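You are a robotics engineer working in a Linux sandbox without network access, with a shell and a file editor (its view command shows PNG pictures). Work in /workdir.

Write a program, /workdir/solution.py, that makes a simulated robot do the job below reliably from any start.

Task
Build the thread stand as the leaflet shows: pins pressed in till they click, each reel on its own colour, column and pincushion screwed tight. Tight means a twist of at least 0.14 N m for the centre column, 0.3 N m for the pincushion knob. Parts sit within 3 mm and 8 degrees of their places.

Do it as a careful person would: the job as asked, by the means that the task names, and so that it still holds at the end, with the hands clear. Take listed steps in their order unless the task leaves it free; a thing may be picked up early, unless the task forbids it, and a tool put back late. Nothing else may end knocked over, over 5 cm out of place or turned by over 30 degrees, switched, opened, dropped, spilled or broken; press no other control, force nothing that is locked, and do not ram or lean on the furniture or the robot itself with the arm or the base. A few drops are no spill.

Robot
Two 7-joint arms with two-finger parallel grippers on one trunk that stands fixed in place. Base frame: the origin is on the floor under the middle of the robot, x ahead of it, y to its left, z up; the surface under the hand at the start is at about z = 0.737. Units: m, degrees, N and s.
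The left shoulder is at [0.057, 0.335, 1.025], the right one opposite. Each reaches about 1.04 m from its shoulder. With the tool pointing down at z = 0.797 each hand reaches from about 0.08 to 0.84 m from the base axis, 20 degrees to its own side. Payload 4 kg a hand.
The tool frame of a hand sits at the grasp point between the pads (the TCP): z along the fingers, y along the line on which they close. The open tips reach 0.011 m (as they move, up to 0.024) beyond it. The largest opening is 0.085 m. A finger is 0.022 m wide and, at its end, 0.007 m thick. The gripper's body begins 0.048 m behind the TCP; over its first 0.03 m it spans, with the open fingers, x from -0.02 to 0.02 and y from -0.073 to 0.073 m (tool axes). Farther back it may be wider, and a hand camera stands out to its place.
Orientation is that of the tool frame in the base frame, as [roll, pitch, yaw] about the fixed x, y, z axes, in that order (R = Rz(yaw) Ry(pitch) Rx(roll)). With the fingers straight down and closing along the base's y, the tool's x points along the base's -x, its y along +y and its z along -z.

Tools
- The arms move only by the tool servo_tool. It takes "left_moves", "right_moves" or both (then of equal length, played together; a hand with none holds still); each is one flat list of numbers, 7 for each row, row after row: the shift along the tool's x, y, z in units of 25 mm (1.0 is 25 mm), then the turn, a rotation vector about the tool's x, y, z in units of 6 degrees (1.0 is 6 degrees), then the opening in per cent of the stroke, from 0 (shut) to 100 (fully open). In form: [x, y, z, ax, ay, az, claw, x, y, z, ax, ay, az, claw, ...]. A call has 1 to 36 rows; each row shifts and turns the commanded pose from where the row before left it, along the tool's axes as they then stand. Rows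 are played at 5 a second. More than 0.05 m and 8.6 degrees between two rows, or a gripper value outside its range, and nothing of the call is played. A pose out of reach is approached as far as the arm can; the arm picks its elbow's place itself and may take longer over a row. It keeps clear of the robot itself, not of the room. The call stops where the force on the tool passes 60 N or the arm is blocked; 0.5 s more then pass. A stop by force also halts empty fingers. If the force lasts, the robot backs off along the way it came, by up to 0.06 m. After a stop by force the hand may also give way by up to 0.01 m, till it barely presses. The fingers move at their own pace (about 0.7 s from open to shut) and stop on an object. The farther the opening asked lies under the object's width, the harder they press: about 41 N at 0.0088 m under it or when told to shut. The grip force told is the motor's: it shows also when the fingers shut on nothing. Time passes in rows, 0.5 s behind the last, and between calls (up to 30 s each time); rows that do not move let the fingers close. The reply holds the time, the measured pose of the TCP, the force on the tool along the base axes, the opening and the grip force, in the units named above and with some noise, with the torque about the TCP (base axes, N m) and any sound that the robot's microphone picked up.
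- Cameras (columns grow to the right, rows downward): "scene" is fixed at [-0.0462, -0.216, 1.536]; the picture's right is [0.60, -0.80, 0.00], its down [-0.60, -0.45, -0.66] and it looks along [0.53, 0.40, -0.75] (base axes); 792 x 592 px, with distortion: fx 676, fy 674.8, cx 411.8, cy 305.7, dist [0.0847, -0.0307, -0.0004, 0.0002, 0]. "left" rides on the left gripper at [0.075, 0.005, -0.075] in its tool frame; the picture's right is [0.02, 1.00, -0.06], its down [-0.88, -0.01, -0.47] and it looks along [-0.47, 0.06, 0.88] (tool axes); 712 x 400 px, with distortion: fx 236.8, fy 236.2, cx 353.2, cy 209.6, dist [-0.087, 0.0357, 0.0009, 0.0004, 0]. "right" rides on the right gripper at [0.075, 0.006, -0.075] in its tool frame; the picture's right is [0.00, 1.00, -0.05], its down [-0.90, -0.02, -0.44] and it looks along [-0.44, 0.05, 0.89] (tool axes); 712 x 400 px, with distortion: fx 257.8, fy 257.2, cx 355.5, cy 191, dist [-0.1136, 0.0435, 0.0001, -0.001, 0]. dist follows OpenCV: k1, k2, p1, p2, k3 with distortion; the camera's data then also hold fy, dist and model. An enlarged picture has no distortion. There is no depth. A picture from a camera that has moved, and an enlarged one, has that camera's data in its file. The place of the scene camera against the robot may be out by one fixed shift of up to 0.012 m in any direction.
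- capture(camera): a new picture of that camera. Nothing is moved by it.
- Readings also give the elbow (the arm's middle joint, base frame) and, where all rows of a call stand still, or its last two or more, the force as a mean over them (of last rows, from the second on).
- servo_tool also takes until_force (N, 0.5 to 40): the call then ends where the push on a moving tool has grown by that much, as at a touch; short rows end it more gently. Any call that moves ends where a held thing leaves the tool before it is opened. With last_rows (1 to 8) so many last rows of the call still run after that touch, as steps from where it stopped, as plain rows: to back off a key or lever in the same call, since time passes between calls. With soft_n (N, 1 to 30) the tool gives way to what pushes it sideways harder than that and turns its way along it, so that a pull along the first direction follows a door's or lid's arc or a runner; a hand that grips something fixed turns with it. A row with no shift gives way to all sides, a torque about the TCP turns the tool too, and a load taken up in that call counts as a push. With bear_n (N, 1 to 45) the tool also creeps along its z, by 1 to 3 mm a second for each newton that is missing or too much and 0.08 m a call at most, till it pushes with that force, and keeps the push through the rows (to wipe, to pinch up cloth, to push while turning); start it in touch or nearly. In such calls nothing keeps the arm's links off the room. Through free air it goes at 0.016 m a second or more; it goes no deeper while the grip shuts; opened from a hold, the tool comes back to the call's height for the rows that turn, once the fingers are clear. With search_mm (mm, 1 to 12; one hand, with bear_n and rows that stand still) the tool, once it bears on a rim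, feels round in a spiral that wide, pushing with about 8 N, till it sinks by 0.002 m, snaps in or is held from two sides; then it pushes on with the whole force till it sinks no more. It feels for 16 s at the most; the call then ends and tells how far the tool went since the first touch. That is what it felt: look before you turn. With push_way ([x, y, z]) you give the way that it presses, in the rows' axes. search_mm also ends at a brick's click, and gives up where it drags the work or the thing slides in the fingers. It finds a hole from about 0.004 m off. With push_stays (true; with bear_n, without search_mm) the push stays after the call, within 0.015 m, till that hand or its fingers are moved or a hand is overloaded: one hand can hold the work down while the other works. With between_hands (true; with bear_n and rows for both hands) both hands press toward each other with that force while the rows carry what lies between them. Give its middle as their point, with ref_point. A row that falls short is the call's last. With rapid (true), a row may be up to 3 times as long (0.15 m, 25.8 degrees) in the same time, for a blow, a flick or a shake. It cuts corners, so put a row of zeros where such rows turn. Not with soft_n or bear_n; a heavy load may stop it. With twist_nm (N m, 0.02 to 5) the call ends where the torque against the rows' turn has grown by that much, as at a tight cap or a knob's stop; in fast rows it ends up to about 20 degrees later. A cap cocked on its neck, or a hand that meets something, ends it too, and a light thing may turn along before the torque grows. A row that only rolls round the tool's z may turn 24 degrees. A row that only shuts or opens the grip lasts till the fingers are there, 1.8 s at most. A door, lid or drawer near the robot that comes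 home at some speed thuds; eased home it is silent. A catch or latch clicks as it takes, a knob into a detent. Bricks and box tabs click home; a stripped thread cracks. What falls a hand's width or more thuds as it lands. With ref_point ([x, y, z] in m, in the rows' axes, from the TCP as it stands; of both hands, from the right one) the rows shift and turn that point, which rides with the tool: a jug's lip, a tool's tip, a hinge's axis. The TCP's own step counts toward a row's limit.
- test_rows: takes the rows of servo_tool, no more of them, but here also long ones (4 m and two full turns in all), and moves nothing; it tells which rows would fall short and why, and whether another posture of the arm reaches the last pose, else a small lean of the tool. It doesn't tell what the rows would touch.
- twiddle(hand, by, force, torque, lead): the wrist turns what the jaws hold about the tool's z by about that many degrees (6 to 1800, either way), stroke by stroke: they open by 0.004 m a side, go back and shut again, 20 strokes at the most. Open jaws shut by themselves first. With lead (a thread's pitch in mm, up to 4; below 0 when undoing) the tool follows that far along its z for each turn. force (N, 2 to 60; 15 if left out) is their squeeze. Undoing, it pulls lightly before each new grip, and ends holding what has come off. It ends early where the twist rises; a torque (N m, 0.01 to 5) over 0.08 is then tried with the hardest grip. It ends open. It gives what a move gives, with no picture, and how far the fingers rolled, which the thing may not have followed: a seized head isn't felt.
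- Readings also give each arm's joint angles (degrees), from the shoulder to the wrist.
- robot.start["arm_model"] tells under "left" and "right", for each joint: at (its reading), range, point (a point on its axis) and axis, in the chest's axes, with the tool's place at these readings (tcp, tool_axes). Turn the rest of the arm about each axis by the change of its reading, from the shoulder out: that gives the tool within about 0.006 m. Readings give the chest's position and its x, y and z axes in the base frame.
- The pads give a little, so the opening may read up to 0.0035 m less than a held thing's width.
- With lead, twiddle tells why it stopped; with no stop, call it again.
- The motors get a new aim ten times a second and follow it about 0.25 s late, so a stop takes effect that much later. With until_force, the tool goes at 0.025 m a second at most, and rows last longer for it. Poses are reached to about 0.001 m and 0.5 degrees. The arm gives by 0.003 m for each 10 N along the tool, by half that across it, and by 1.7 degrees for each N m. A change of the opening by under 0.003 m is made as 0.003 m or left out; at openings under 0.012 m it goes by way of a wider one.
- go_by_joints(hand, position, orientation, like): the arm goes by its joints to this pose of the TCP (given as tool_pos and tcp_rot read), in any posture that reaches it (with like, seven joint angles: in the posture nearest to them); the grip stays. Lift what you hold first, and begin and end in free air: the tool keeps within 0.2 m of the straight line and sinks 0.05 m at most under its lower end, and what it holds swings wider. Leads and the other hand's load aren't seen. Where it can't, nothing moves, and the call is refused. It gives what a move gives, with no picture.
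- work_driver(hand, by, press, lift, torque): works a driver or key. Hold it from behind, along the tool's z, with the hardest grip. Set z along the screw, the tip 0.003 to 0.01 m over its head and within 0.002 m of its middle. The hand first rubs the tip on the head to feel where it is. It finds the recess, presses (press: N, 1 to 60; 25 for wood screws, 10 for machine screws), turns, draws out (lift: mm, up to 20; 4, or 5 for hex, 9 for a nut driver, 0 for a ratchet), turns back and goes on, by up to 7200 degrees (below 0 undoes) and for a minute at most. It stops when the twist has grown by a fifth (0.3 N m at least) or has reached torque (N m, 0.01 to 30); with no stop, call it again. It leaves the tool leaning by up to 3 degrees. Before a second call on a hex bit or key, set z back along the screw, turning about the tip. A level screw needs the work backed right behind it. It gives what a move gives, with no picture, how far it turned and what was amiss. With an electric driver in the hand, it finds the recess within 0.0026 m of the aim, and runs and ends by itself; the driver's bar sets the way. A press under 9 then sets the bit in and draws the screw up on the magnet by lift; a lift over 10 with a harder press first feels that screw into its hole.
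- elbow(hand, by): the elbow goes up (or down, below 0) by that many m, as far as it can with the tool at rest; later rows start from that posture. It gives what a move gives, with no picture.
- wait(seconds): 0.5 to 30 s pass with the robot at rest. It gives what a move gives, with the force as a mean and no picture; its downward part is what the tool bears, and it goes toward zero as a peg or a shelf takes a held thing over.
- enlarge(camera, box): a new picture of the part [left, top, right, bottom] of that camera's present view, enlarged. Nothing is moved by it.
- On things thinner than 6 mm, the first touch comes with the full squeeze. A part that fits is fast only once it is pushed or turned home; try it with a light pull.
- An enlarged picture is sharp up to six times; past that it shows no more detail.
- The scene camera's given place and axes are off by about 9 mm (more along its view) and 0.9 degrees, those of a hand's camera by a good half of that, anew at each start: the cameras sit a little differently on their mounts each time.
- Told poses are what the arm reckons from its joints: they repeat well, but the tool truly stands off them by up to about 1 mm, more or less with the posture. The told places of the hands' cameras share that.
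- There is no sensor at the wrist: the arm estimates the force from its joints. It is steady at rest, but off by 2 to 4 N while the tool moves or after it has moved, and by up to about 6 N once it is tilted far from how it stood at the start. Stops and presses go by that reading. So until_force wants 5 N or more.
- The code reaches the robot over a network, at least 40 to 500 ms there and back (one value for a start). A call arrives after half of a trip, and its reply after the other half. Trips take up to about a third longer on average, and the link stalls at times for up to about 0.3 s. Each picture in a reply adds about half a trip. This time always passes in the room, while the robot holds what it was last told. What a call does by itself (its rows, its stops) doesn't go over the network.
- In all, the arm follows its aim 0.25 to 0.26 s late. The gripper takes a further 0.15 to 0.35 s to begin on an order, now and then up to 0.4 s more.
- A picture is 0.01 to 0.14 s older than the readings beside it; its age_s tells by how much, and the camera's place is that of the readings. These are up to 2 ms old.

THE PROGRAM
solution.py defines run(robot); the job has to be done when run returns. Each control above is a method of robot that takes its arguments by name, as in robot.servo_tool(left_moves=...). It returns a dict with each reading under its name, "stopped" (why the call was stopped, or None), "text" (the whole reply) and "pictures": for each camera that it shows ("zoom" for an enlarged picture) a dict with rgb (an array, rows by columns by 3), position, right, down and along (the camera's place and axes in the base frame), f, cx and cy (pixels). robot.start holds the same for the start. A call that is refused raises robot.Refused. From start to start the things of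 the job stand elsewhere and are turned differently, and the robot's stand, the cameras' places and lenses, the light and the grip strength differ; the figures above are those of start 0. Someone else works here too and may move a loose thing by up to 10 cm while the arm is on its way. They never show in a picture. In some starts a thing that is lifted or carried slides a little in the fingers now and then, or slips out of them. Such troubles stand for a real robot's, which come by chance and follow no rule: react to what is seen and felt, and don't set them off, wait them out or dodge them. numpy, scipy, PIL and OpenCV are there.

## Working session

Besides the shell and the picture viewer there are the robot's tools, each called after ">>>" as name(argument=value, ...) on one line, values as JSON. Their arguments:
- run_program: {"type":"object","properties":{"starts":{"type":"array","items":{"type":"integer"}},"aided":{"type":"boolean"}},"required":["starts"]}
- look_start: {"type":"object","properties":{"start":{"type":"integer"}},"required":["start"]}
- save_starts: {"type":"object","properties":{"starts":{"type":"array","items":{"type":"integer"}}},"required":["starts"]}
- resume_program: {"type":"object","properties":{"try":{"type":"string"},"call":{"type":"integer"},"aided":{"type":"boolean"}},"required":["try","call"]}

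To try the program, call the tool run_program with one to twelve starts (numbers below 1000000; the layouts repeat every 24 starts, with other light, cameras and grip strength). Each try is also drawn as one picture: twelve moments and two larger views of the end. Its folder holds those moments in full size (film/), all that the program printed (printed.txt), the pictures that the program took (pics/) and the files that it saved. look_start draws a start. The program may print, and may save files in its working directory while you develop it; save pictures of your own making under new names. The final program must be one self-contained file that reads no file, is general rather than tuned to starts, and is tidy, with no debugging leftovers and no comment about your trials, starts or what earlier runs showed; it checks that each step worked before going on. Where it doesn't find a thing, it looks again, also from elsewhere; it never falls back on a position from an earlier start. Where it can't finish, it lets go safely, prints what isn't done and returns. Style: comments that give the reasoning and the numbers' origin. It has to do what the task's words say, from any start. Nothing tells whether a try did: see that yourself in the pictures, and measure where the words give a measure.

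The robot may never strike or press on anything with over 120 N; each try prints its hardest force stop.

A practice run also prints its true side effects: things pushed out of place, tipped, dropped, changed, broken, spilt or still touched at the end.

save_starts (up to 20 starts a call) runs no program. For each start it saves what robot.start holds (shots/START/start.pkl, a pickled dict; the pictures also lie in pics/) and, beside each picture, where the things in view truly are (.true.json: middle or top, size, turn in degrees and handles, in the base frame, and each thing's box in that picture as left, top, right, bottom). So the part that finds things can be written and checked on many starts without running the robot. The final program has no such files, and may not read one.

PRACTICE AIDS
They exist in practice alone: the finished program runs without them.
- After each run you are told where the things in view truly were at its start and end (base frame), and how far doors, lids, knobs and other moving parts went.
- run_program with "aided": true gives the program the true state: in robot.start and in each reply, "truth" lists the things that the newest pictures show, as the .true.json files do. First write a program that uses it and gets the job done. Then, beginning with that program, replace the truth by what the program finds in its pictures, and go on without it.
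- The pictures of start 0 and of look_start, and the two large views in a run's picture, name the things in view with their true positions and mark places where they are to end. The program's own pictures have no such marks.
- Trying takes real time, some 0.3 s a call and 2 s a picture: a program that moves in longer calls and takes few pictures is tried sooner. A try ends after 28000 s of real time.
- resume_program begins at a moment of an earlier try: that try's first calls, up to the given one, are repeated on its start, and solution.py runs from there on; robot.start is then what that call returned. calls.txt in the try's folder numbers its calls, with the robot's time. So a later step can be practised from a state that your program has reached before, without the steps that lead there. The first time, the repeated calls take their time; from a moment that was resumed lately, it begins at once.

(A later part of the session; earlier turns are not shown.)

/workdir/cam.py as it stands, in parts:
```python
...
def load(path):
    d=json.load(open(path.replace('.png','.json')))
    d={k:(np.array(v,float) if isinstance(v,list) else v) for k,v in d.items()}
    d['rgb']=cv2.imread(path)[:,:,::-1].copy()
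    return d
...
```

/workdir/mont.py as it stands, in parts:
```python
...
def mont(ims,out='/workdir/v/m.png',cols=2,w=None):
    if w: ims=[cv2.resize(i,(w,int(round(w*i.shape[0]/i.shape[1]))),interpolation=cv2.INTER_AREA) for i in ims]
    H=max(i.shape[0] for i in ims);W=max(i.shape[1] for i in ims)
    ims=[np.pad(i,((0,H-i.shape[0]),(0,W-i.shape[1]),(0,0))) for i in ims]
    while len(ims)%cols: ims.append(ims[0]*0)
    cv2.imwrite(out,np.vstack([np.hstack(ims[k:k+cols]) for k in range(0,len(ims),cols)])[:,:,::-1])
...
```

```bash
cd /workdir && ls && cat src/a_head.py && wc -l *.py
```

```text
cal0.pkl
cam.py
lib0.py
lib1.py
meas.py
mont.py
pics
runs
shots
solution.py
src
start0
stats.py
t1.py
t2.py
t3.py
v
"""Builds the thread stand: column, pins, reels, bobbin tier, bobbins, pincushion.

The hand cameras are first calibrated on the base's coloured rings and on the
finger pads. Every part is then found by fitting the outline of its model to
the pictures, looked at again from close by before it is taken, and measured
once more in the fingers, in the same picture as its seat. Heights, forces and
sounds tell whether it went home, and a last look confirms it.

Lengths are in metres and angles in degrees unless a name says otherwise.
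"""
import itertools

import cv2
import numpy as np
from scipy.ndimage import maximum_filter
from scipy.optimize import least_squares, linear_sum_assignment
from scipy.spatial.transform import Rotation

MM = 0.001
UP = np.array([0.0, 0.0, 1.0])


class Failure(Exception):
    """A step did not work; the message says why."""


def unit(v):
    return v / np.maximum(np.linalg.norm(v, axis=-1, keepdims=True), 1e-12)


def heading(angle):
    """The level unit vector at that bearing."""
    a = np.radians(angle)
    return np.stack([np.cos(a), np.sin(a), 0 * a], -1)


def bearing(v):
    return np.degrees(np.arctan2(v[1], v[0]))


def wrap(angle, period=360.0):
    return (angle + period / 2) % period - period / 2


def apart(a, b):
    """The level distance between two points."""
    return float(np.hypot(a[0] - b[0], a[1] - b[1]))


def at_height(p, z):
    return np.array([p[0], p[1], z])


def tool_axes(yaw, pitch=0.0):
    """Fingers down, camera side toward `yaw`; a positive pitch raises the camera side."""
    return Rotation.from_euler("ZXY", [yaw, 180, pitch], degrees=True).as_matrix()


   17 cam.py
   57 lib0.py
   34 lib1.py
   71 meas.py
   16 mont.py
  108 solution.py
   17 stats.py
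   25 t1.py
   41 t2.py
   25 t3.py
  411 total
```

```bash
cd /workdir && cat meas.py cam.py stats.py mont.py lib1.py
```

```text
import numpy as np, cv2, pickle
from scipy.spatial.transform import Rotation as Rot
from scipy.optimize import least_squares
from mont import mont
np.set_printoptions(precision=3,suppress=True,linewidth=160)
class V:
    def __init__(s,p,X=np.zeros(6)):
        s.p=p; s.img=cv2.GaussianBlur(p['rgb'].astype(np.float32),(0,0),0.8); s.f=p['f']; s.c=np.array([p['cx'],p['cy']])
        s.R0=Rot.from_matrix(np.stack([p['right'],p['down'],p['along']],1)).as_matrix(); s.C0=np.array(p['position']); s.set(X)
    def set(s,X):
        s.C=s.C0+s.R0@X[:3]*1e-3; s.R=s.R0@Rot.from_rotvec(X[3:6],degrees=True).as_matrix()
    def proj(s,P):
        d=(P-s.C)@s.R; return d[...,:2]/d[...,2:]*s.f+s.c
    def edges(s,P,T,L):
        u=s.proj(P); t=s.proj(P+T*1e-4)-u; t/=np.linalg.norm(t,axis=1)[:,None]; n=np.stack([t[:,1],-t[:,0]],1)
        k=np.arange(-L-1,L+1.01,0.5); q=(u[:,None]+n[:,None]*k[None,:,None]).astype(np.float32)
        pr=cv2.remap(s.img,q[...,0],q[...,1],cv2.INTER_CUBIC,borderMode=cv2.BORDER_REPLICATE)
        g=np.linalg.norm(pr[:,2:]-pr[:,:-2],axis=2); k=k[1:-1]
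        pk=(g[:,1:-1]>=g[:,2:])&(g[:,1:-1]>g[:,:-2]); sc=g[:,1:-1]*pk*np.exp(-(k[1:-1]/L)**2)
        i=sc.argmax(1)+1; r=np.arange(len(i)); a,b,c=g[r,i-1],g[r,i],g[r,i+1]
        off=k[i]+0.25*(a-c)/np.minimum(a-2*b+c,-1e-6)
        ok=(sc.max(1)>2)&(u>3).all(1)&(u<np.array(s.img.shape[1::-1])-3).all(1)
        return u+n*off[:,None],n,ok
    def shift(s,P,T,rng=12):
        gx=cv2.Sobel(s.img,-1,1,0)/8; gy=cv2.Sobel(s.img,-1,0,1)/8
        bl=lambda a:cv2.GaussianBlur(a.sum(2),(0,0),1.5)
        xx,yy,xy=bl(gx*gx),bl(gy*gy),bl(gx*gy); A=np.dstack([xx-yy,2*xy])/(xx+yy+4)[...,None]
        g=np.arange(-rng,rng+.1,1)*1e-3; D=np.array([[a,b,0] for a in g for b in g])
        t=s.proj(P+T*1e-4)-s.proj(P); a=2*np.arctan2(t[:,1],t[:,0]); q=s.proj(P[None]+D[:,None]).astype(np.float32)
        m=cv2.remap(A,q[...,0],q[...,1],cv2.INTER_LINEAR); sc=-(m[...,0]*np.cos(a)+m[...,1]*np.sin(a)).mean(1)
        return D[sc.argmax()],sc.max()
    def draw(s,P):
        im=s.p['rgb'].copy()
        for u in s.proj(P): cv2.circle(im,tuple(np.round(u*16).astype(int)),10,(0,255,255),-1,cv2.LINE_AA,4)
        return im
def circ(c,r,n=32):
    a=np.arange(n)*2*np.pi/n; return np.array(c)+r*np.stack([np.cos(a),np.sin(a),0*a],1),np.stack([-np.sin(a),np.cos(a),0*a],1)
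def cat(l): return np.vstack([x[0] for x in l]),np.vstack([x[1] for x in l])
def base(q):
    c=q[:3]*1e-3; l=[]
    for k in range(6):
        a=np.radians(q[3]+60*k); h=c+q[4]*1e-3*np.array([np.cos(a),np.sin(a),0]); l+=[circ(h,q[5]*1e-3),circ(h,q[6]*1e-3)]
    return cat(l)
def calib(ps,q0,pp=0):
    vs=[V(p) for p in ps]; obs=[]
    for v in vs:
        v.c=v.c+pp
        X=np.zeros(6); d,sc=v.shift(*base(q0)); X[:3]=-v.R0.T@d*1e3; v.set(X)
        for L in (8,8,6,6,4,3,2):
            P,T=base(q0); e,n,ok=v.edges(P,T,L)
            def res(X): v.set(X); return np.r_[((v.proj(P)-e)*n).sum(1)[ok],X*0.02]
            X=least_squares(res,X,loss='cauchy',f_scale=L/6).x; v.set(X)
        obs.append((e,n,ok))
    def res(z):
        P,T=base(z[6:]); out=[]
        for v,(e,n,ok) in zip(vs,obs): v.set(z[:6]); out.append(((v.proj(P)-e)*n).sum(1)[ok])
        return np.concatenate(out)
    r=least_squares(res,np.r_[np.zeros(6),q0],loss='cauchy',f_scale=0.5)
    print('X',r.x[:6],'base',r.x[6:],'med res',np.median(np.abs(r.fun)))
    for v,(e,n,ok) in zip(vs,obs):
        v.set(r.x[:6])
        def res1(d):
            P,T=base(r.x[6:]); c=r.x[6:9]*1e-3; P=(P-c)@Rot.from_rotvec(d[3:],degrees=True).as_matrix().T+c+d[:3]*1e-3
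            return ((v.proj(P)-e)*n).sum(1)[ok]
        s=least_squares(res1,np.zeros(6),loss='cauchy',f_scale=0.2); print('   ',s.x,np.median(np.abs(s.fun)).round(3),ok.sum())
    return r.x
if __name__=='__main__':
    L=pickle.load(open('runs/007_start0/log.pkl','rb'))
    q0=np.array([538,195,766,-83-90,62.5,20.4,10.6]); out={}
    for h in ('left','right'): out[h]=calib([p for p in L if p['tag']=='cal' and p['hand']==h],q0)
    pickle.dump(out,open('cal0.pkl','wb'))
import numpy as np, cv2, json, pickle
def load(path):
    d=json.load(open(path.replace('.png','.json')))
    d={k:(np.array(v,float) if isinstance(v,list) else v) for k,v in d.items()}
    d['rgb']=cv2.imread(path)[:,:,::-1].copy()
    return d
def proj(p,P):
    P=np.asarray(P,float); d=P-p['position']
    z=d@p['along']; x=d@p['right']/z; y=d@p['down']/z
    if 'dist' in p:
        k1,k2,p1,p2,k3=p['dist']; r2=x*x+y*y; s=1+k1*r2+k2*r2*r2
        x,y=x*s+2*p1*x*y+p2*(r2+2*x*x), y*s+p1*(r2+2*y*y)+2*p2*x*y
    return np.stack([x*p['f']+p['cx'],y*p.get('fy',p['f'])+p['cy']],-1)
def ortho(p,z,x0=0.15,x1=0.9,y0=-0.55,y1=0.8,res=0.002):
    X,Y=np.meshgrid(np.arange(x1,x0,-res),np.arange(y1,y0,-res),indexing='ij')
    uv=proj(p,np.stack([X,Y,X*0+z],-1)).astype(np.float32)
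    return cv2.remap(p['rgb'],uv[...,0],uv[...,1],cv2.INTER_LINEAR)
import json,glob,collections,numpy as np,pickle
def truth(i):
    seen={}
    for c in ('scene','left','right'):
        for t in json.load(open(f'/workdir/shots/{i}/pics/000_{c}.true.json'))['things']:
            seen[(t['name'],tuple(t['centre']))]=t
    return list(seen.values())
if __name__=='__main__':
    ids=sorted(int(x.split('/')[-1]) for x in glob.glob('/workdir/shots/*'))
    rng=collections.defaultdict(list)
    for i in sorted(ids,key=lambda i:(i%24,i)):
        T=truth(i); b=[t for t in T if 'base' in t['name']][0]
        z=b['foot_top_z'][0]
        s=pickle.load(open(f'shots/{i}/start.pkl','rb'))
        print(i,b['centre'],b['yaw'],b['size'][0],s['pictures']['left']['f'],s['pictures']['right']['f'],[(t['name'][:8],round(t['foot_top_z'][0]-z,3),t['tilt']) for t in T if t['tilt'] or abs(t['foot_top_z'][0]-z)>0.0015])
        for t in T: rng[t['name'].split()[-1]].append(t['centre']+t['size'])
    for k,v in rng.items(): print(k,len(v),np.min(v,0),np.max(v,0))
import sys,cv2,numpy as np,pickle,os
def mont(ims,out='/workdir/v/m.png',cols=2,w=None):
    if w: ims=[cv2.resize(i,(w,int(round(w*i.shape[0]/i.shape[1]))),interpolation=cv2.INTER_AREA) for i in ims]
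    H=max(i.shape[0] for i in ims);W=max(i.shape[1] for i in ims)
    ims=[np.pad(i,((0,H-i.shape[0]),(0,W-i.shape[1]),(0,0))) for i in ims]
    while len(ims)%cols: ims.append(ims[0]*0)
    cv2.imwrite(out,np.vstack([np.hstack(ims[k:k+cols]) for k in range(0,len(ims),cols)])[:,:,::-1])
if __name__=='__main__':
    import glob
    if os.path.exists('v/m.png'): os.remove('v/m.png')
    d=glob.glob(f'runs/{int(sys.argv[1]):03d}_start*')[0]
    fs=sorted(f for f in glob.glob(f'{d}/pics/*.png') if '/000_' not in f)
    ims=[]
    for n in eval('np.r_['+sys.argv[2]+']'):
        i=cv2.imread(fs[n])[:,:,::-1].copy(); cv2.putText(i,str(n),(5,25),0,0.9,(255,255,0),2); ims.append(i)
    mont(ims,'v/m.png',int(sys.argv[3]) if len(sys.argv)>3 else 2,int(sys.argv[4]) if len(sys.argv)>4 else None)
class B(A):
    def __init__(s,robot):
        A.__init__(s,robot); s.cmd={h:s.pose(h) for h in ('left','right')}
    def call(s,name,**k):
        return getattr(s.r,name)(**k)
    def show(s,h,tag):
        r=s.last
        ex=[l for l in r['text'].split('\n') if not l.startswith(('left_','right_','chest','time')) and 'joints allow' not in l]
        print(tag,r['time'],*[r[h+'_'+x] for x in ('tool_pos','tcp_rot','wrist_force','torque','finger_gap','grasp_force')],*[e[:150] for e in ex],[k for k in r if not k.startswith(('left_','right_','chest','time','text','stopped','pictures','truth','left joints','right joints'))] or '')
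    def go(s,h,p1,R1=None,claw=None,step=0.045,tag=None,ang=8.4,**k):
        p0,R0=s.cmd[h]; p1=np.array(p1,float)
        if R1 is None: R1=R0
        if claw is not None: s.claw[h]=claw
        rv=Rot.from_matrix(R0.T@R1).as_rotvec()
        n=int(max(1,np.ceil(np.linalg.norm(p1-p0)/step),np.ceil(np.degrees(np.linalg.norm(rv))/ang)))
        out=[];R=R0
        for i in range(n):
            out+=list(R.T@(p1-p0)/n/0.025)+list(np.degrees(rv)/n/6)+[s.claw[h]]
            R=R@Rot.from_rotvec(rv/n).as_matrix()
        s.cmd[h]=(p1,R1)
        s.last=r=s.r.servo_tool(**{h+'_moves':[round(float(x),6) for x in out]},**k)
        if r['stopped'] or 'bear_n' in k: s.cmd[h]=s.pose(h)
        if tag or r['stopped'] or 'reach' in r['text']: s.show(h,tag)
    def rel(s,h,d,**k): s.go(h,s.cmd[h][0]+d,**k)
    def exact(s,h,p,R=None):
        s.go(h,p,R)
        for i in range(4):
            s.last=s.r.wait(seconds=0.5); e=np.array(p)-s.pose(h)[0]; print('   err',np.round(e*1e3,1),end='')
            if np.hypot(*e[:2])<0.00021: break
            s.rel(h,e*[1,1,0])
        print()
    def raw(s,h,rows,tag,**k):
        s.last=s.r.servo_tool(**{h+'_moves':[float(x) for r in rows for x in r]},**k); s.claw[h]=rows[-1][-1]; s.cmd[h]=s.pose(h); s.show(h,tag)
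    def held(s,h,half=70): s.snap(h,'held',[335-half*1.78,270-half,335+half*1.78,270+half])
```

```bash
cd /workdir && cat lib0.py solution.py; ls runs; python3 -c "
import pickle
s=pickle.load(open('shots/0/start.pkl','rb'))
print(s.keys()); print(s['arm_model']['left']); print({k:v for k,v in s['pictures']['left'].items() if k!='rgb'})"
```

```text
import cv2, numpy as np, time, pickle, os
from scipy.spatial.transform import Rotation as Rot
def down(yaw, pitch=0.0):
    return (Rot.from_euler('xyz',[180,0,yaw],degrees=True)*Rot.from_euler('y',pitch,degrees=True)).as_matrix()
class A:
    def __init__(s,robot):
        s.r=robot; s.last=robot.start; s.claw={'left':100,'right':100}; s.log=[]; s.T={}
        s.note(robot.start)
    def note(s,r):
        for t in r.get('truth') or []:
            s.T.setdefault(t['name'],[])
            s.T[t['name']]=[u for u in s.T[t['name']] if np.linalg.norm(np.array(u['centre'])-t['centre'])>0.005 and t['name'] in('spool pin','wound bobbin')]+[t]
    def pose(s,h):
        return np.array(s.last[h+'_tool_pos']), Rot.from_euler('xyz',s.last[h+'_tcp_rot'],degrees=True).as_matrix()
    def call(s,name,**k):
        t=time.time(); r=getattr(s.r,name)(**k)
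        if 'left_tool_pos' in r: s.last=r
        s.note(r)
        h='left' if 'left_moves' in k or k.get('hand')=='left' else 'right'
        ex=[l for l in r['text'].split('\n') if not l.startswith(('left_','right_','chest','time'))]
        print(name,{a:b for a,b in k.items() if 'moves' not in a},'real %.1f'%(time.time()-t),'t',r.get('time'),list(r.get('pictures',{})),r['stopped'],ex)
        if 'left_tool_pos' in r: print('    ',h,[r[h+'_'+x] for x in ('tool_pos','tcp_rot','wrist_force','torque','finger_gap','grasp_force','joint angles')])
        return r
    def rows(s,h,p1,R1=None,claw=None,step=0.04,ang=8.0):
        p0,R0=s.pose(h)
        if R1 is None: R1=R0
        if claw is not None: s.claw[h]=claw
        rv=Rot.from_matrix(R0.T@R1).as_rotvec()
        n=int(max(1,np.ceil(np.linalg.norm(p1-p0)/step),np.ceil(np.degrees(np.linalg.norm(rv))/ang)))
        out=[];R=R0
        for i in range(n):
            out+=list(R.T@(p1-p0)/n/0.025)+list(np.degrees(rv)/n/6)+[s.claw[h]]
            R=R@Rot.from_rotvec(rv/n).as_matrix()
        return [float(x) for x in out]
    def move(s,h,p1,R1=None,claw=None,step=0.04,**k):
        print('  aim',np.round(p1,4))
        return s.call('servo_tool',**{h+'_moves':s.rows(h,np.array(p1,float),R1,claw,step)},**k)
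    def still(s,h,n=1,claw=None,**k):
        if claw is not None: s.claw[h]=claw
        return s.call('servo_tool',**{h+'_moves':[0,0,0,0,0,0,s.claw[h]]*n},**k)
    def snap(s,h,tag='',box=None):
        r=s.call('capture',camera=h) if box is None else s.call('enlarge',camera=h,box=[int(b) for b in box])
        p=dict(r['pictures'][h if box is None else 'zoom'])
        p['rgb']=np.array(p['rgb']); p['hand']=h; p['tag']=tag; p['truth']=r.get('truth')
        if h!='scene': p['pose']=s.pose(h)
        s.log.append(p); return p
    def zoom(s,h,P,half,tag=''):
        c=s.r.start['pictures'][h]
        if h!='scene':
            p0=np.array(s.r.start[h+'_tool_pos']);R0=Rot.from_euler('xyz',s.r.start[h+'_tcp_rot'],degrees=True).as_matrix()
            p,R=s.pose(h); P=R0@R.T@(np.array(P)-p)+p0
        d=P-c['position']; z=d@c['along']; x=d@c['right']/z;y=d@c['down']/z; r2=x*x+y*y; k=1+c['dist'][0]*r2+c['dist'][1]*r2*r2
        u=c['cx']+c['f']*x*k; v=c['cy']+c['f']*y*k; H,W=c['rgb'].shape[:2]; hh=min(max(half/z*c['f'],H/12),H/2); hw=hh*W/H
        u=np.clip(u,hw,W-hw); v=np.clip(v,hh,H-hh)
        return s.snap(h,tag,[u-hw,v-hh,u+hw,v+hh])
    def save(s):
        pickle.dump(s.log,open('log.pkl','wb'))
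import cv2, numpy as np, time, pickle, os
from scipy.spatial.transform import Rotation as Rot
def down(yaw, pitch=0.0):
    return (Rot.from_euler('xyz',[180,0,yaw],degrees=True)*Rot.from_euler('y',pitch,degrees=True)).as_matrix()
class A:
    def __init__(s,robot):
        s.r=robot; s.last=robot.start; s.claw={'left':100,'right':100}; s.log=[]; s.T={}
        s.note(robot.start)
    def note(s,r):
        for t in r.get('truth') or []:
            s.T.setdefault(t['name'],[])
            s.T[t['name']]=[u for u in s.T[t['name']] if np.linalg.norm(np.array(u['centre'])-t['centre'])>0.005 and t['name'] in('spool pin','wound bobbin')]+[t]
    def pose(s,h):
        return np.array(s.last[h+'_tool_pos']), Rot.from_euler('xyz',s.last[h+'_tcp_rot'],degrees=True).as_matrix()
    def call(s,name,**k):
        t=time.time(); r=getattr(s.r,name)(**k)
        if 'left_tool_pos' in r: s.last=r
        s.note(r)
        h='left' if 'left_moves' in k or k.get('hand')=='left' else 'right'
        ex=[l for l in r['text'].split('\n') if not l.startswith(('left_','right_','chest','time'))]
        print(name,{a:b for a,b in k.items() if 'moves' not in a},'real %.1f'%(time.time()-t),'t',r.get('time'),list(r.get('pictures',{})),r['stopped'],ex)
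        if 'left_tool_pos' in r: print('    ',h,[r[h+'_'+x] for x in ('tool_pos','tcp_rot','wrist_force','torque','finger_gap','grasp_force','joint angles')])
        return r
    def rows(s,h,p1,R1=None,claw=None,step=0.04,ang=8.0):
        p0,R0=s.pose(h)
        if R1 is None: R1=R0
        if claw is not None: s.claw[h]=claw
        rv=Rot.from_matrix(R0.T@R1).as_rotvec()
        n=int(max(1,np.ceil(np.linalg.norm(p1-p0)/step),np.ceil(np.degrees(np.linalg.norm(rv))/ang)))
        out=[];R=R0
        for i in range(n):
            out+=list(R.T@(p1-p0)/n/0.025)+list(np.degrees(rv)/n/6)+[s.claw[h]]
            R=R@Rot.from_rotvec(rv/n).as_matrix()
        return [float(x) for x in out]
    def move(s,h,p1,R1=None,claw=None,step=0.04,**k):
        print('  aim',np.round(p1,4))
        return s.call('servo_tool',**{h+'_moves':s.rows(h,np.array(p1,float),R1,claw,step)},**k)
    def still(s,h,n=1,claw=None,**k):
        if claw is not None: s.claw[h]=claw
        return s.call('servo_tool',**{h+'_moves':[0,0,0,0,0,0,s.claw[h]]*n},**k)
    def snap(s,h,tag='',box=None):
        r=s.call('capture',camera=h) if box is None else s.call('enlarge',camera=h,box=[int(b) for b in box])
        p=dict(r['pictures'][h if box is None else 'zoom'])
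        p['rgb']=np.array(p['rgb']); p['hand']=h; p['tag']=tag; p['truth']=r.get('truth')
        if h!='scene': p['pose']=s.pose(h)
        s.log.append(p); return p
    def zoom(s,h,P,half,tag=''):
        c=s.r.start['pictures'][h]
        if h!='scene':
            p0=np.array(s.r.start[h+'_tool_pos']);R0=Rot.from_euler('xyz',s.r.start[h+'_tcp_rot'],degrees=True).as_matrix()
            p,R=s.pose(h); P=R0@R.T@(np.array(P)-p)+p0
        d=P-c['position']; z=d@c['along']; x=d@c['right']/z;y=d@c['down']/z; r2=x*x+y*y; k=1+c['dist'][0]*r2+c['dist'][1]*r2*r2
        u=c['cx']+c['f']*x*k; v=c['cy']+c['f']*y*k; H,W=c['rgb'].shape[:2]; hh=min(max(half/z*c['f'],H/12),H/2); hw=hh*W/H
        u=np.clip(u,hw,W-hw); v=np.clip(v,hh,H-hh)
        return s.snap(h,tag,[u-hw,v-hh,u+hw,v+hh])
    def save(s):
        pickle.dump(s.log,open('log.pkl','wb'))
class B(A):
    def __init__(s,robot):
        A.__init__(s,robot); s.cmd={h:s.pose(h) for h in ('left','right')}
    def call(s,name,**k):
        return getattr(s.r,name)(**k)
    def show(s,h,tag):
        r=s.last
        ex=[l for l in r['text'].split('\n') if not l.startswith(('left_','right_','chest','time')) and 'joints allow' not in l]
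        print(tag,r['time'],*[r[h+'_'+x] for x in ('tool_pos','tcp_rot','wrist_force','torque','finger_gap','grasp_force')],*[e[:150] for e in ex],[k for k in r if not k.startswith(('left_','right_','chest','time','text','stopped','pictures','truth','left joints','right joints'))] or '')
    def go(s,h,p1,R1=None,claw=None,step=0.045,tag=None,ang=8.4,**k):
        p0,R0=s.cmd[h]; p1=np.array(p1,float)
        if R1 is None: R1=R0
        if claw is not None: s.claw[h]=claw
        rv=Rot.from_matrix(R0.T@R1).as_rotvec()
        n=int(max(1,np.ceil(np.linalg.norm(p1-p0)/step),np.ceil(np.degrees(np.linalg.norm(rv))/ang)))
        out=[];R=R0
        for i in range(n):
            out+=list(R.T@(p1-p0)/n/0.025)+list(np.degrees(rv)/n/6)+[s.claw[h]]
            R=R@Rot.from_rotvec(rv/n).as_matrix()
        s.cmd[h]=(p1,R1)
        s.last=r=s.r.servo_tool(**{h+'_moves':[round(float(x),6) for x in out]},**k)
        if r['stopped'] or 'bear_n' in k: s.cmd[h]=s.pose(h)
        if tag or r['stopped'] or 'reach' in r['text']: s.show(h,tag)
    def rel(s,h,d,**k): s.go(h,s.cmd[h][0]+d,**k)
    def exact(s,h,p,R=None):
        s.go(h,p,R)
        for i in range(4):
            s.last=s.r.wait(seconds=0.5); e=np.array(p)-s.pose(h)[0]; print('   err',np.round(e*1e3,1),end='')
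            if np.hypot(*e[:2])<0.00021: break
            s.rel(h,e*[1,1,0])
        print()
    def raw(s,h,rows,tag,**k):
        s.last=s.r.servo_tool(**{h+'_moves':[float(x) for r in rows for x in r]},**k); s.claw[h]=rows[-1][-1]; s.cmd[h]=s.pose(h); s.show(h,tag)
    def held(s,h,half=70): s.snap(h,'held',[335-half*1.78,270-half,335+half*1.78,270+half])
def run(robot):
    a=B(robot); up=np.array([0,0,1.]); h='left'; t0=time.time()
    e=lambda p:np.round((a.pose(h)[0]-p)*1e4).astype(int).tolist()
    p=np.array([0.5,0.2,0.95]); a.go(h,p,down(260)); print('start',e(p))
    for i in range(3): a.last=robot.wait(seconds=1); print('wait',e(p))
    for d in ([1,0,0],[-1,0,0],[0,1,0],[0,-1,0]):
        out=[]
        for i in range(10): a.rel(h,np.array(d)*0.0002); out.append(e(p))
        print(d,out)
    for k,(p,yaw) in enumerate((([0.45,0.3,0.93],200),([0.55,0.15,0.93],330),([0.4,0.15,0.93],400))):
        p=np.array(p); a.go(h,p+up*0.05,down(yaw)); a.go(h,p+up*0.02); out=[e(p)]
        for i in range(6): a.rel(h,-up*0.002); out.append(e(p))
        print('open',out)
        a.go(h,p+up*0.05+[0,0.1,0],down(yaw)); a.go(h,p+up*0.05); a.go(h,p+up*0.02); out=[e(p)]
        for i in range(8): a.rel(h,(p-a.pose(h)[0])*[.6,.6,0]-up*0.001); out.append(e(p))
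        print('closed',out)
    print(time.time()-t0,t0)
003_start5
006_start0
007_start0
008_start0
009_start0
010_start0
011_start0
012_start12
012_start7
dict_keys(['stopped', 'text', 'time', 'left_tool_pos', 'left_tcp_rot', 'left_wrist_force', 'left_torque', 'left_finger_gap', 'left_grasp_force', 'left_joint angles', 'left_elbow', 'right_tool_pos', 'right_tcp_rot', 'right_wrist_force', 'right_torque', 'right_finger_gap', 'right_grasp_force', 'right_joint angles', 'right_elbow', 'chest position', 'chest axes', 'pictures', 'arm_model'])
{'at': [-31.68, 28.09, -53.33, 89.13, 23.1, 74.47, 155.34], 'range': [[-175.0, 175.0], [-126.0, 126.0], [-175.0, 175.0], [2.0, 145.0], [-175.0, 175.0], [-117.0, 117.0], [-175.0, 175.0]], 'point': [[0.06, 0.33, -0.1284], [0.0572, 0.3346, 0.0], [0.1381, 0.392, 0.1856], [0.2206, 0.4384, 0.3736], [0.4012, 0.349, 0.3202], [0.4939, 0.3063, 0.2918], [0.4939, 0.3062, 0.1244]], 'axis': [[0.0, 0.0, -1.0], [-0.5251, 0.851, 0.0], [0.4007, 0.2472, 0.8822], [0.2885, 0.8799, -0.3776], [0.8756, -0.402, -0.2678], [0.4174, 0.9087, 0.0005], [0.0001, 0.0005, -1.0]], 'slides': [False, False, False, False, False, False, False], 'tcp': [0.4939, 0.3063, -0.0177], 'tool_axes': [[-1.0, 0.0002, -0.0001], [0.0002, 1.0, 0.0005], [0.0001, 0.0005, -1.0]]}
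{'position': array([0.4204, 0.3116, 1.0831]), 'right': array([-0.0167,  0.9979,  0.0626]), 'down': array([ 0.8804, -0.015 ,  0.4739]), 'along': array([ 0.4739,  0.063 , -0.8783]), 'f': 236.8, 'cx': 353.2, 'cy': 209.6, 'fy': 236.2, 'dist': array([-0.087 ,  0.0357,  0.0009,  0.0004,  0.    ]), 'model': 'radial', 'age_s': 0.04}
```

View /workdir/start0/pics/000_scene.png

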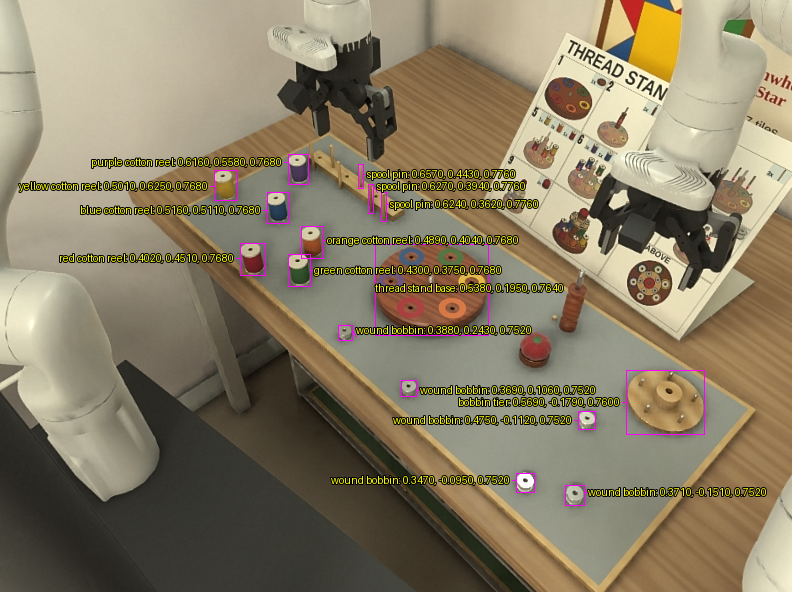

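View /workdir/start0/pics/000_left.png

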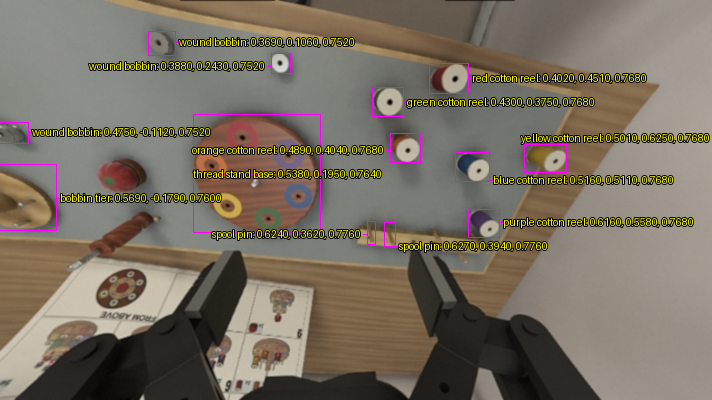

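```bash
cd /workdir && python3 -c "
import pickle,cv2
from mont import mont
L=pickle.load(open('runs/007_start0/log.pkl','rb'))
print([(i,p['tag'],p['hand']) for i,p in enumerate(L)])
ims=[]
for i,p in enumerate(L):
    if p['tag']!='cal' or i==0:
        im=p['rgb'].copy(); cv2.putText(im,str(i)+p['tag'],(5,25),0,0.9,(255,255,0),2); ims.append(im)
mont(ims,'v/m.png',4,480)
L=pickle.load(open('runs/011_start0/log.pkl','rb'))+pickle.load(open('runs/010_start0/log.pkl','rb'))
print([(i,p['tag'],p['hand']) for i,p in enumerate(L)])
ims=[]
for i,p in enumerate(L):
    if p['hand']!='scene':
        im=p['rgb'].copy(); cv2.putText(im,str(i)+p['tag'],(5,25),0,0.9,(255,255,0),2); ims.append(im)
mont(ims,'v/m2.png',4,480)
"
```

```text
[(0, 'cal', 'left'), (1, 'cal', 'left'), (2, 'cal', 'left'), (3, 'cal', 'left'), (4, 'cal', 'left'), (5, 'cal', 'left'), (6, 'cal', 'left'), (7, 'cal', 'left'), (8, 'finger', 'left'), (9, 'finger', 'left'), (10, 'finger', 'left'), (11, 'finger', 'left'), (12, 'bobbin', 'left'), (13, 'bobbin', 'left'), (14, 'bobbin', 'left'), (15, 'reel', 'left'), (16, 'reel', 'left'), (17, 'reel', 'left'), (18, 'pin', 'left'), (19, 'pin', 'left'), (20, 'pin', 'left'), (21, 'tier', 'right'), (22, 'tier', 'right'), (23, 'tier', 'right'), (24, 'cushion', 'right'), (25, 'cushion', 'right'), (26, 'cushion', 'right'), (27, 'column', 'right'), (28, 'column', 'right'), (29, 'column', 'right'), (30, 'cal', 'right'), (31, 'cal', 'right'), (32, 'cal', 'right'), (33, 'cal', 'right'), (34, 'cal', 'right'), (35, 'cal', 'right'), (36, 'cal', 'right'), (37, '', 'scene')]
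[(0, 'held', 'left'), (1, 'held', 'left'), (2, 'held', 'left'), (3, 'held', 'left'), (4, 'held', 'left'), (5, 'held', 'left'), (6, 'held', 'left'), (7, 'held', 'left'), (8, 'held', 'left'), (9, 'held', 'left'), (10, 'held', 'left'), (11, 'held', 'left'), (12, 'held', 'left'), (13, 'held', 'left'), (14, 'held', 'left'), (15, 'held', 'left'), (16, 'held', 'left'), (17, 'held', 'left'), (18, 'held', 'left'), (19, 'held', 'left'), (20, 'held', 'left'), (21, 'held', 'left'), (22, 'held', 'left'), (23, 'held', 'left'), (24, 'held', 'left'), (25, 'held', 'left'), (26, 'held', 'left'), (27, 'held', 'left'), (28, 'held', 'left'), (29, 'held', 'left'), (30, 'held', 'left'), (31, 'held', 'left'), (32, 'held', 'left')]
```

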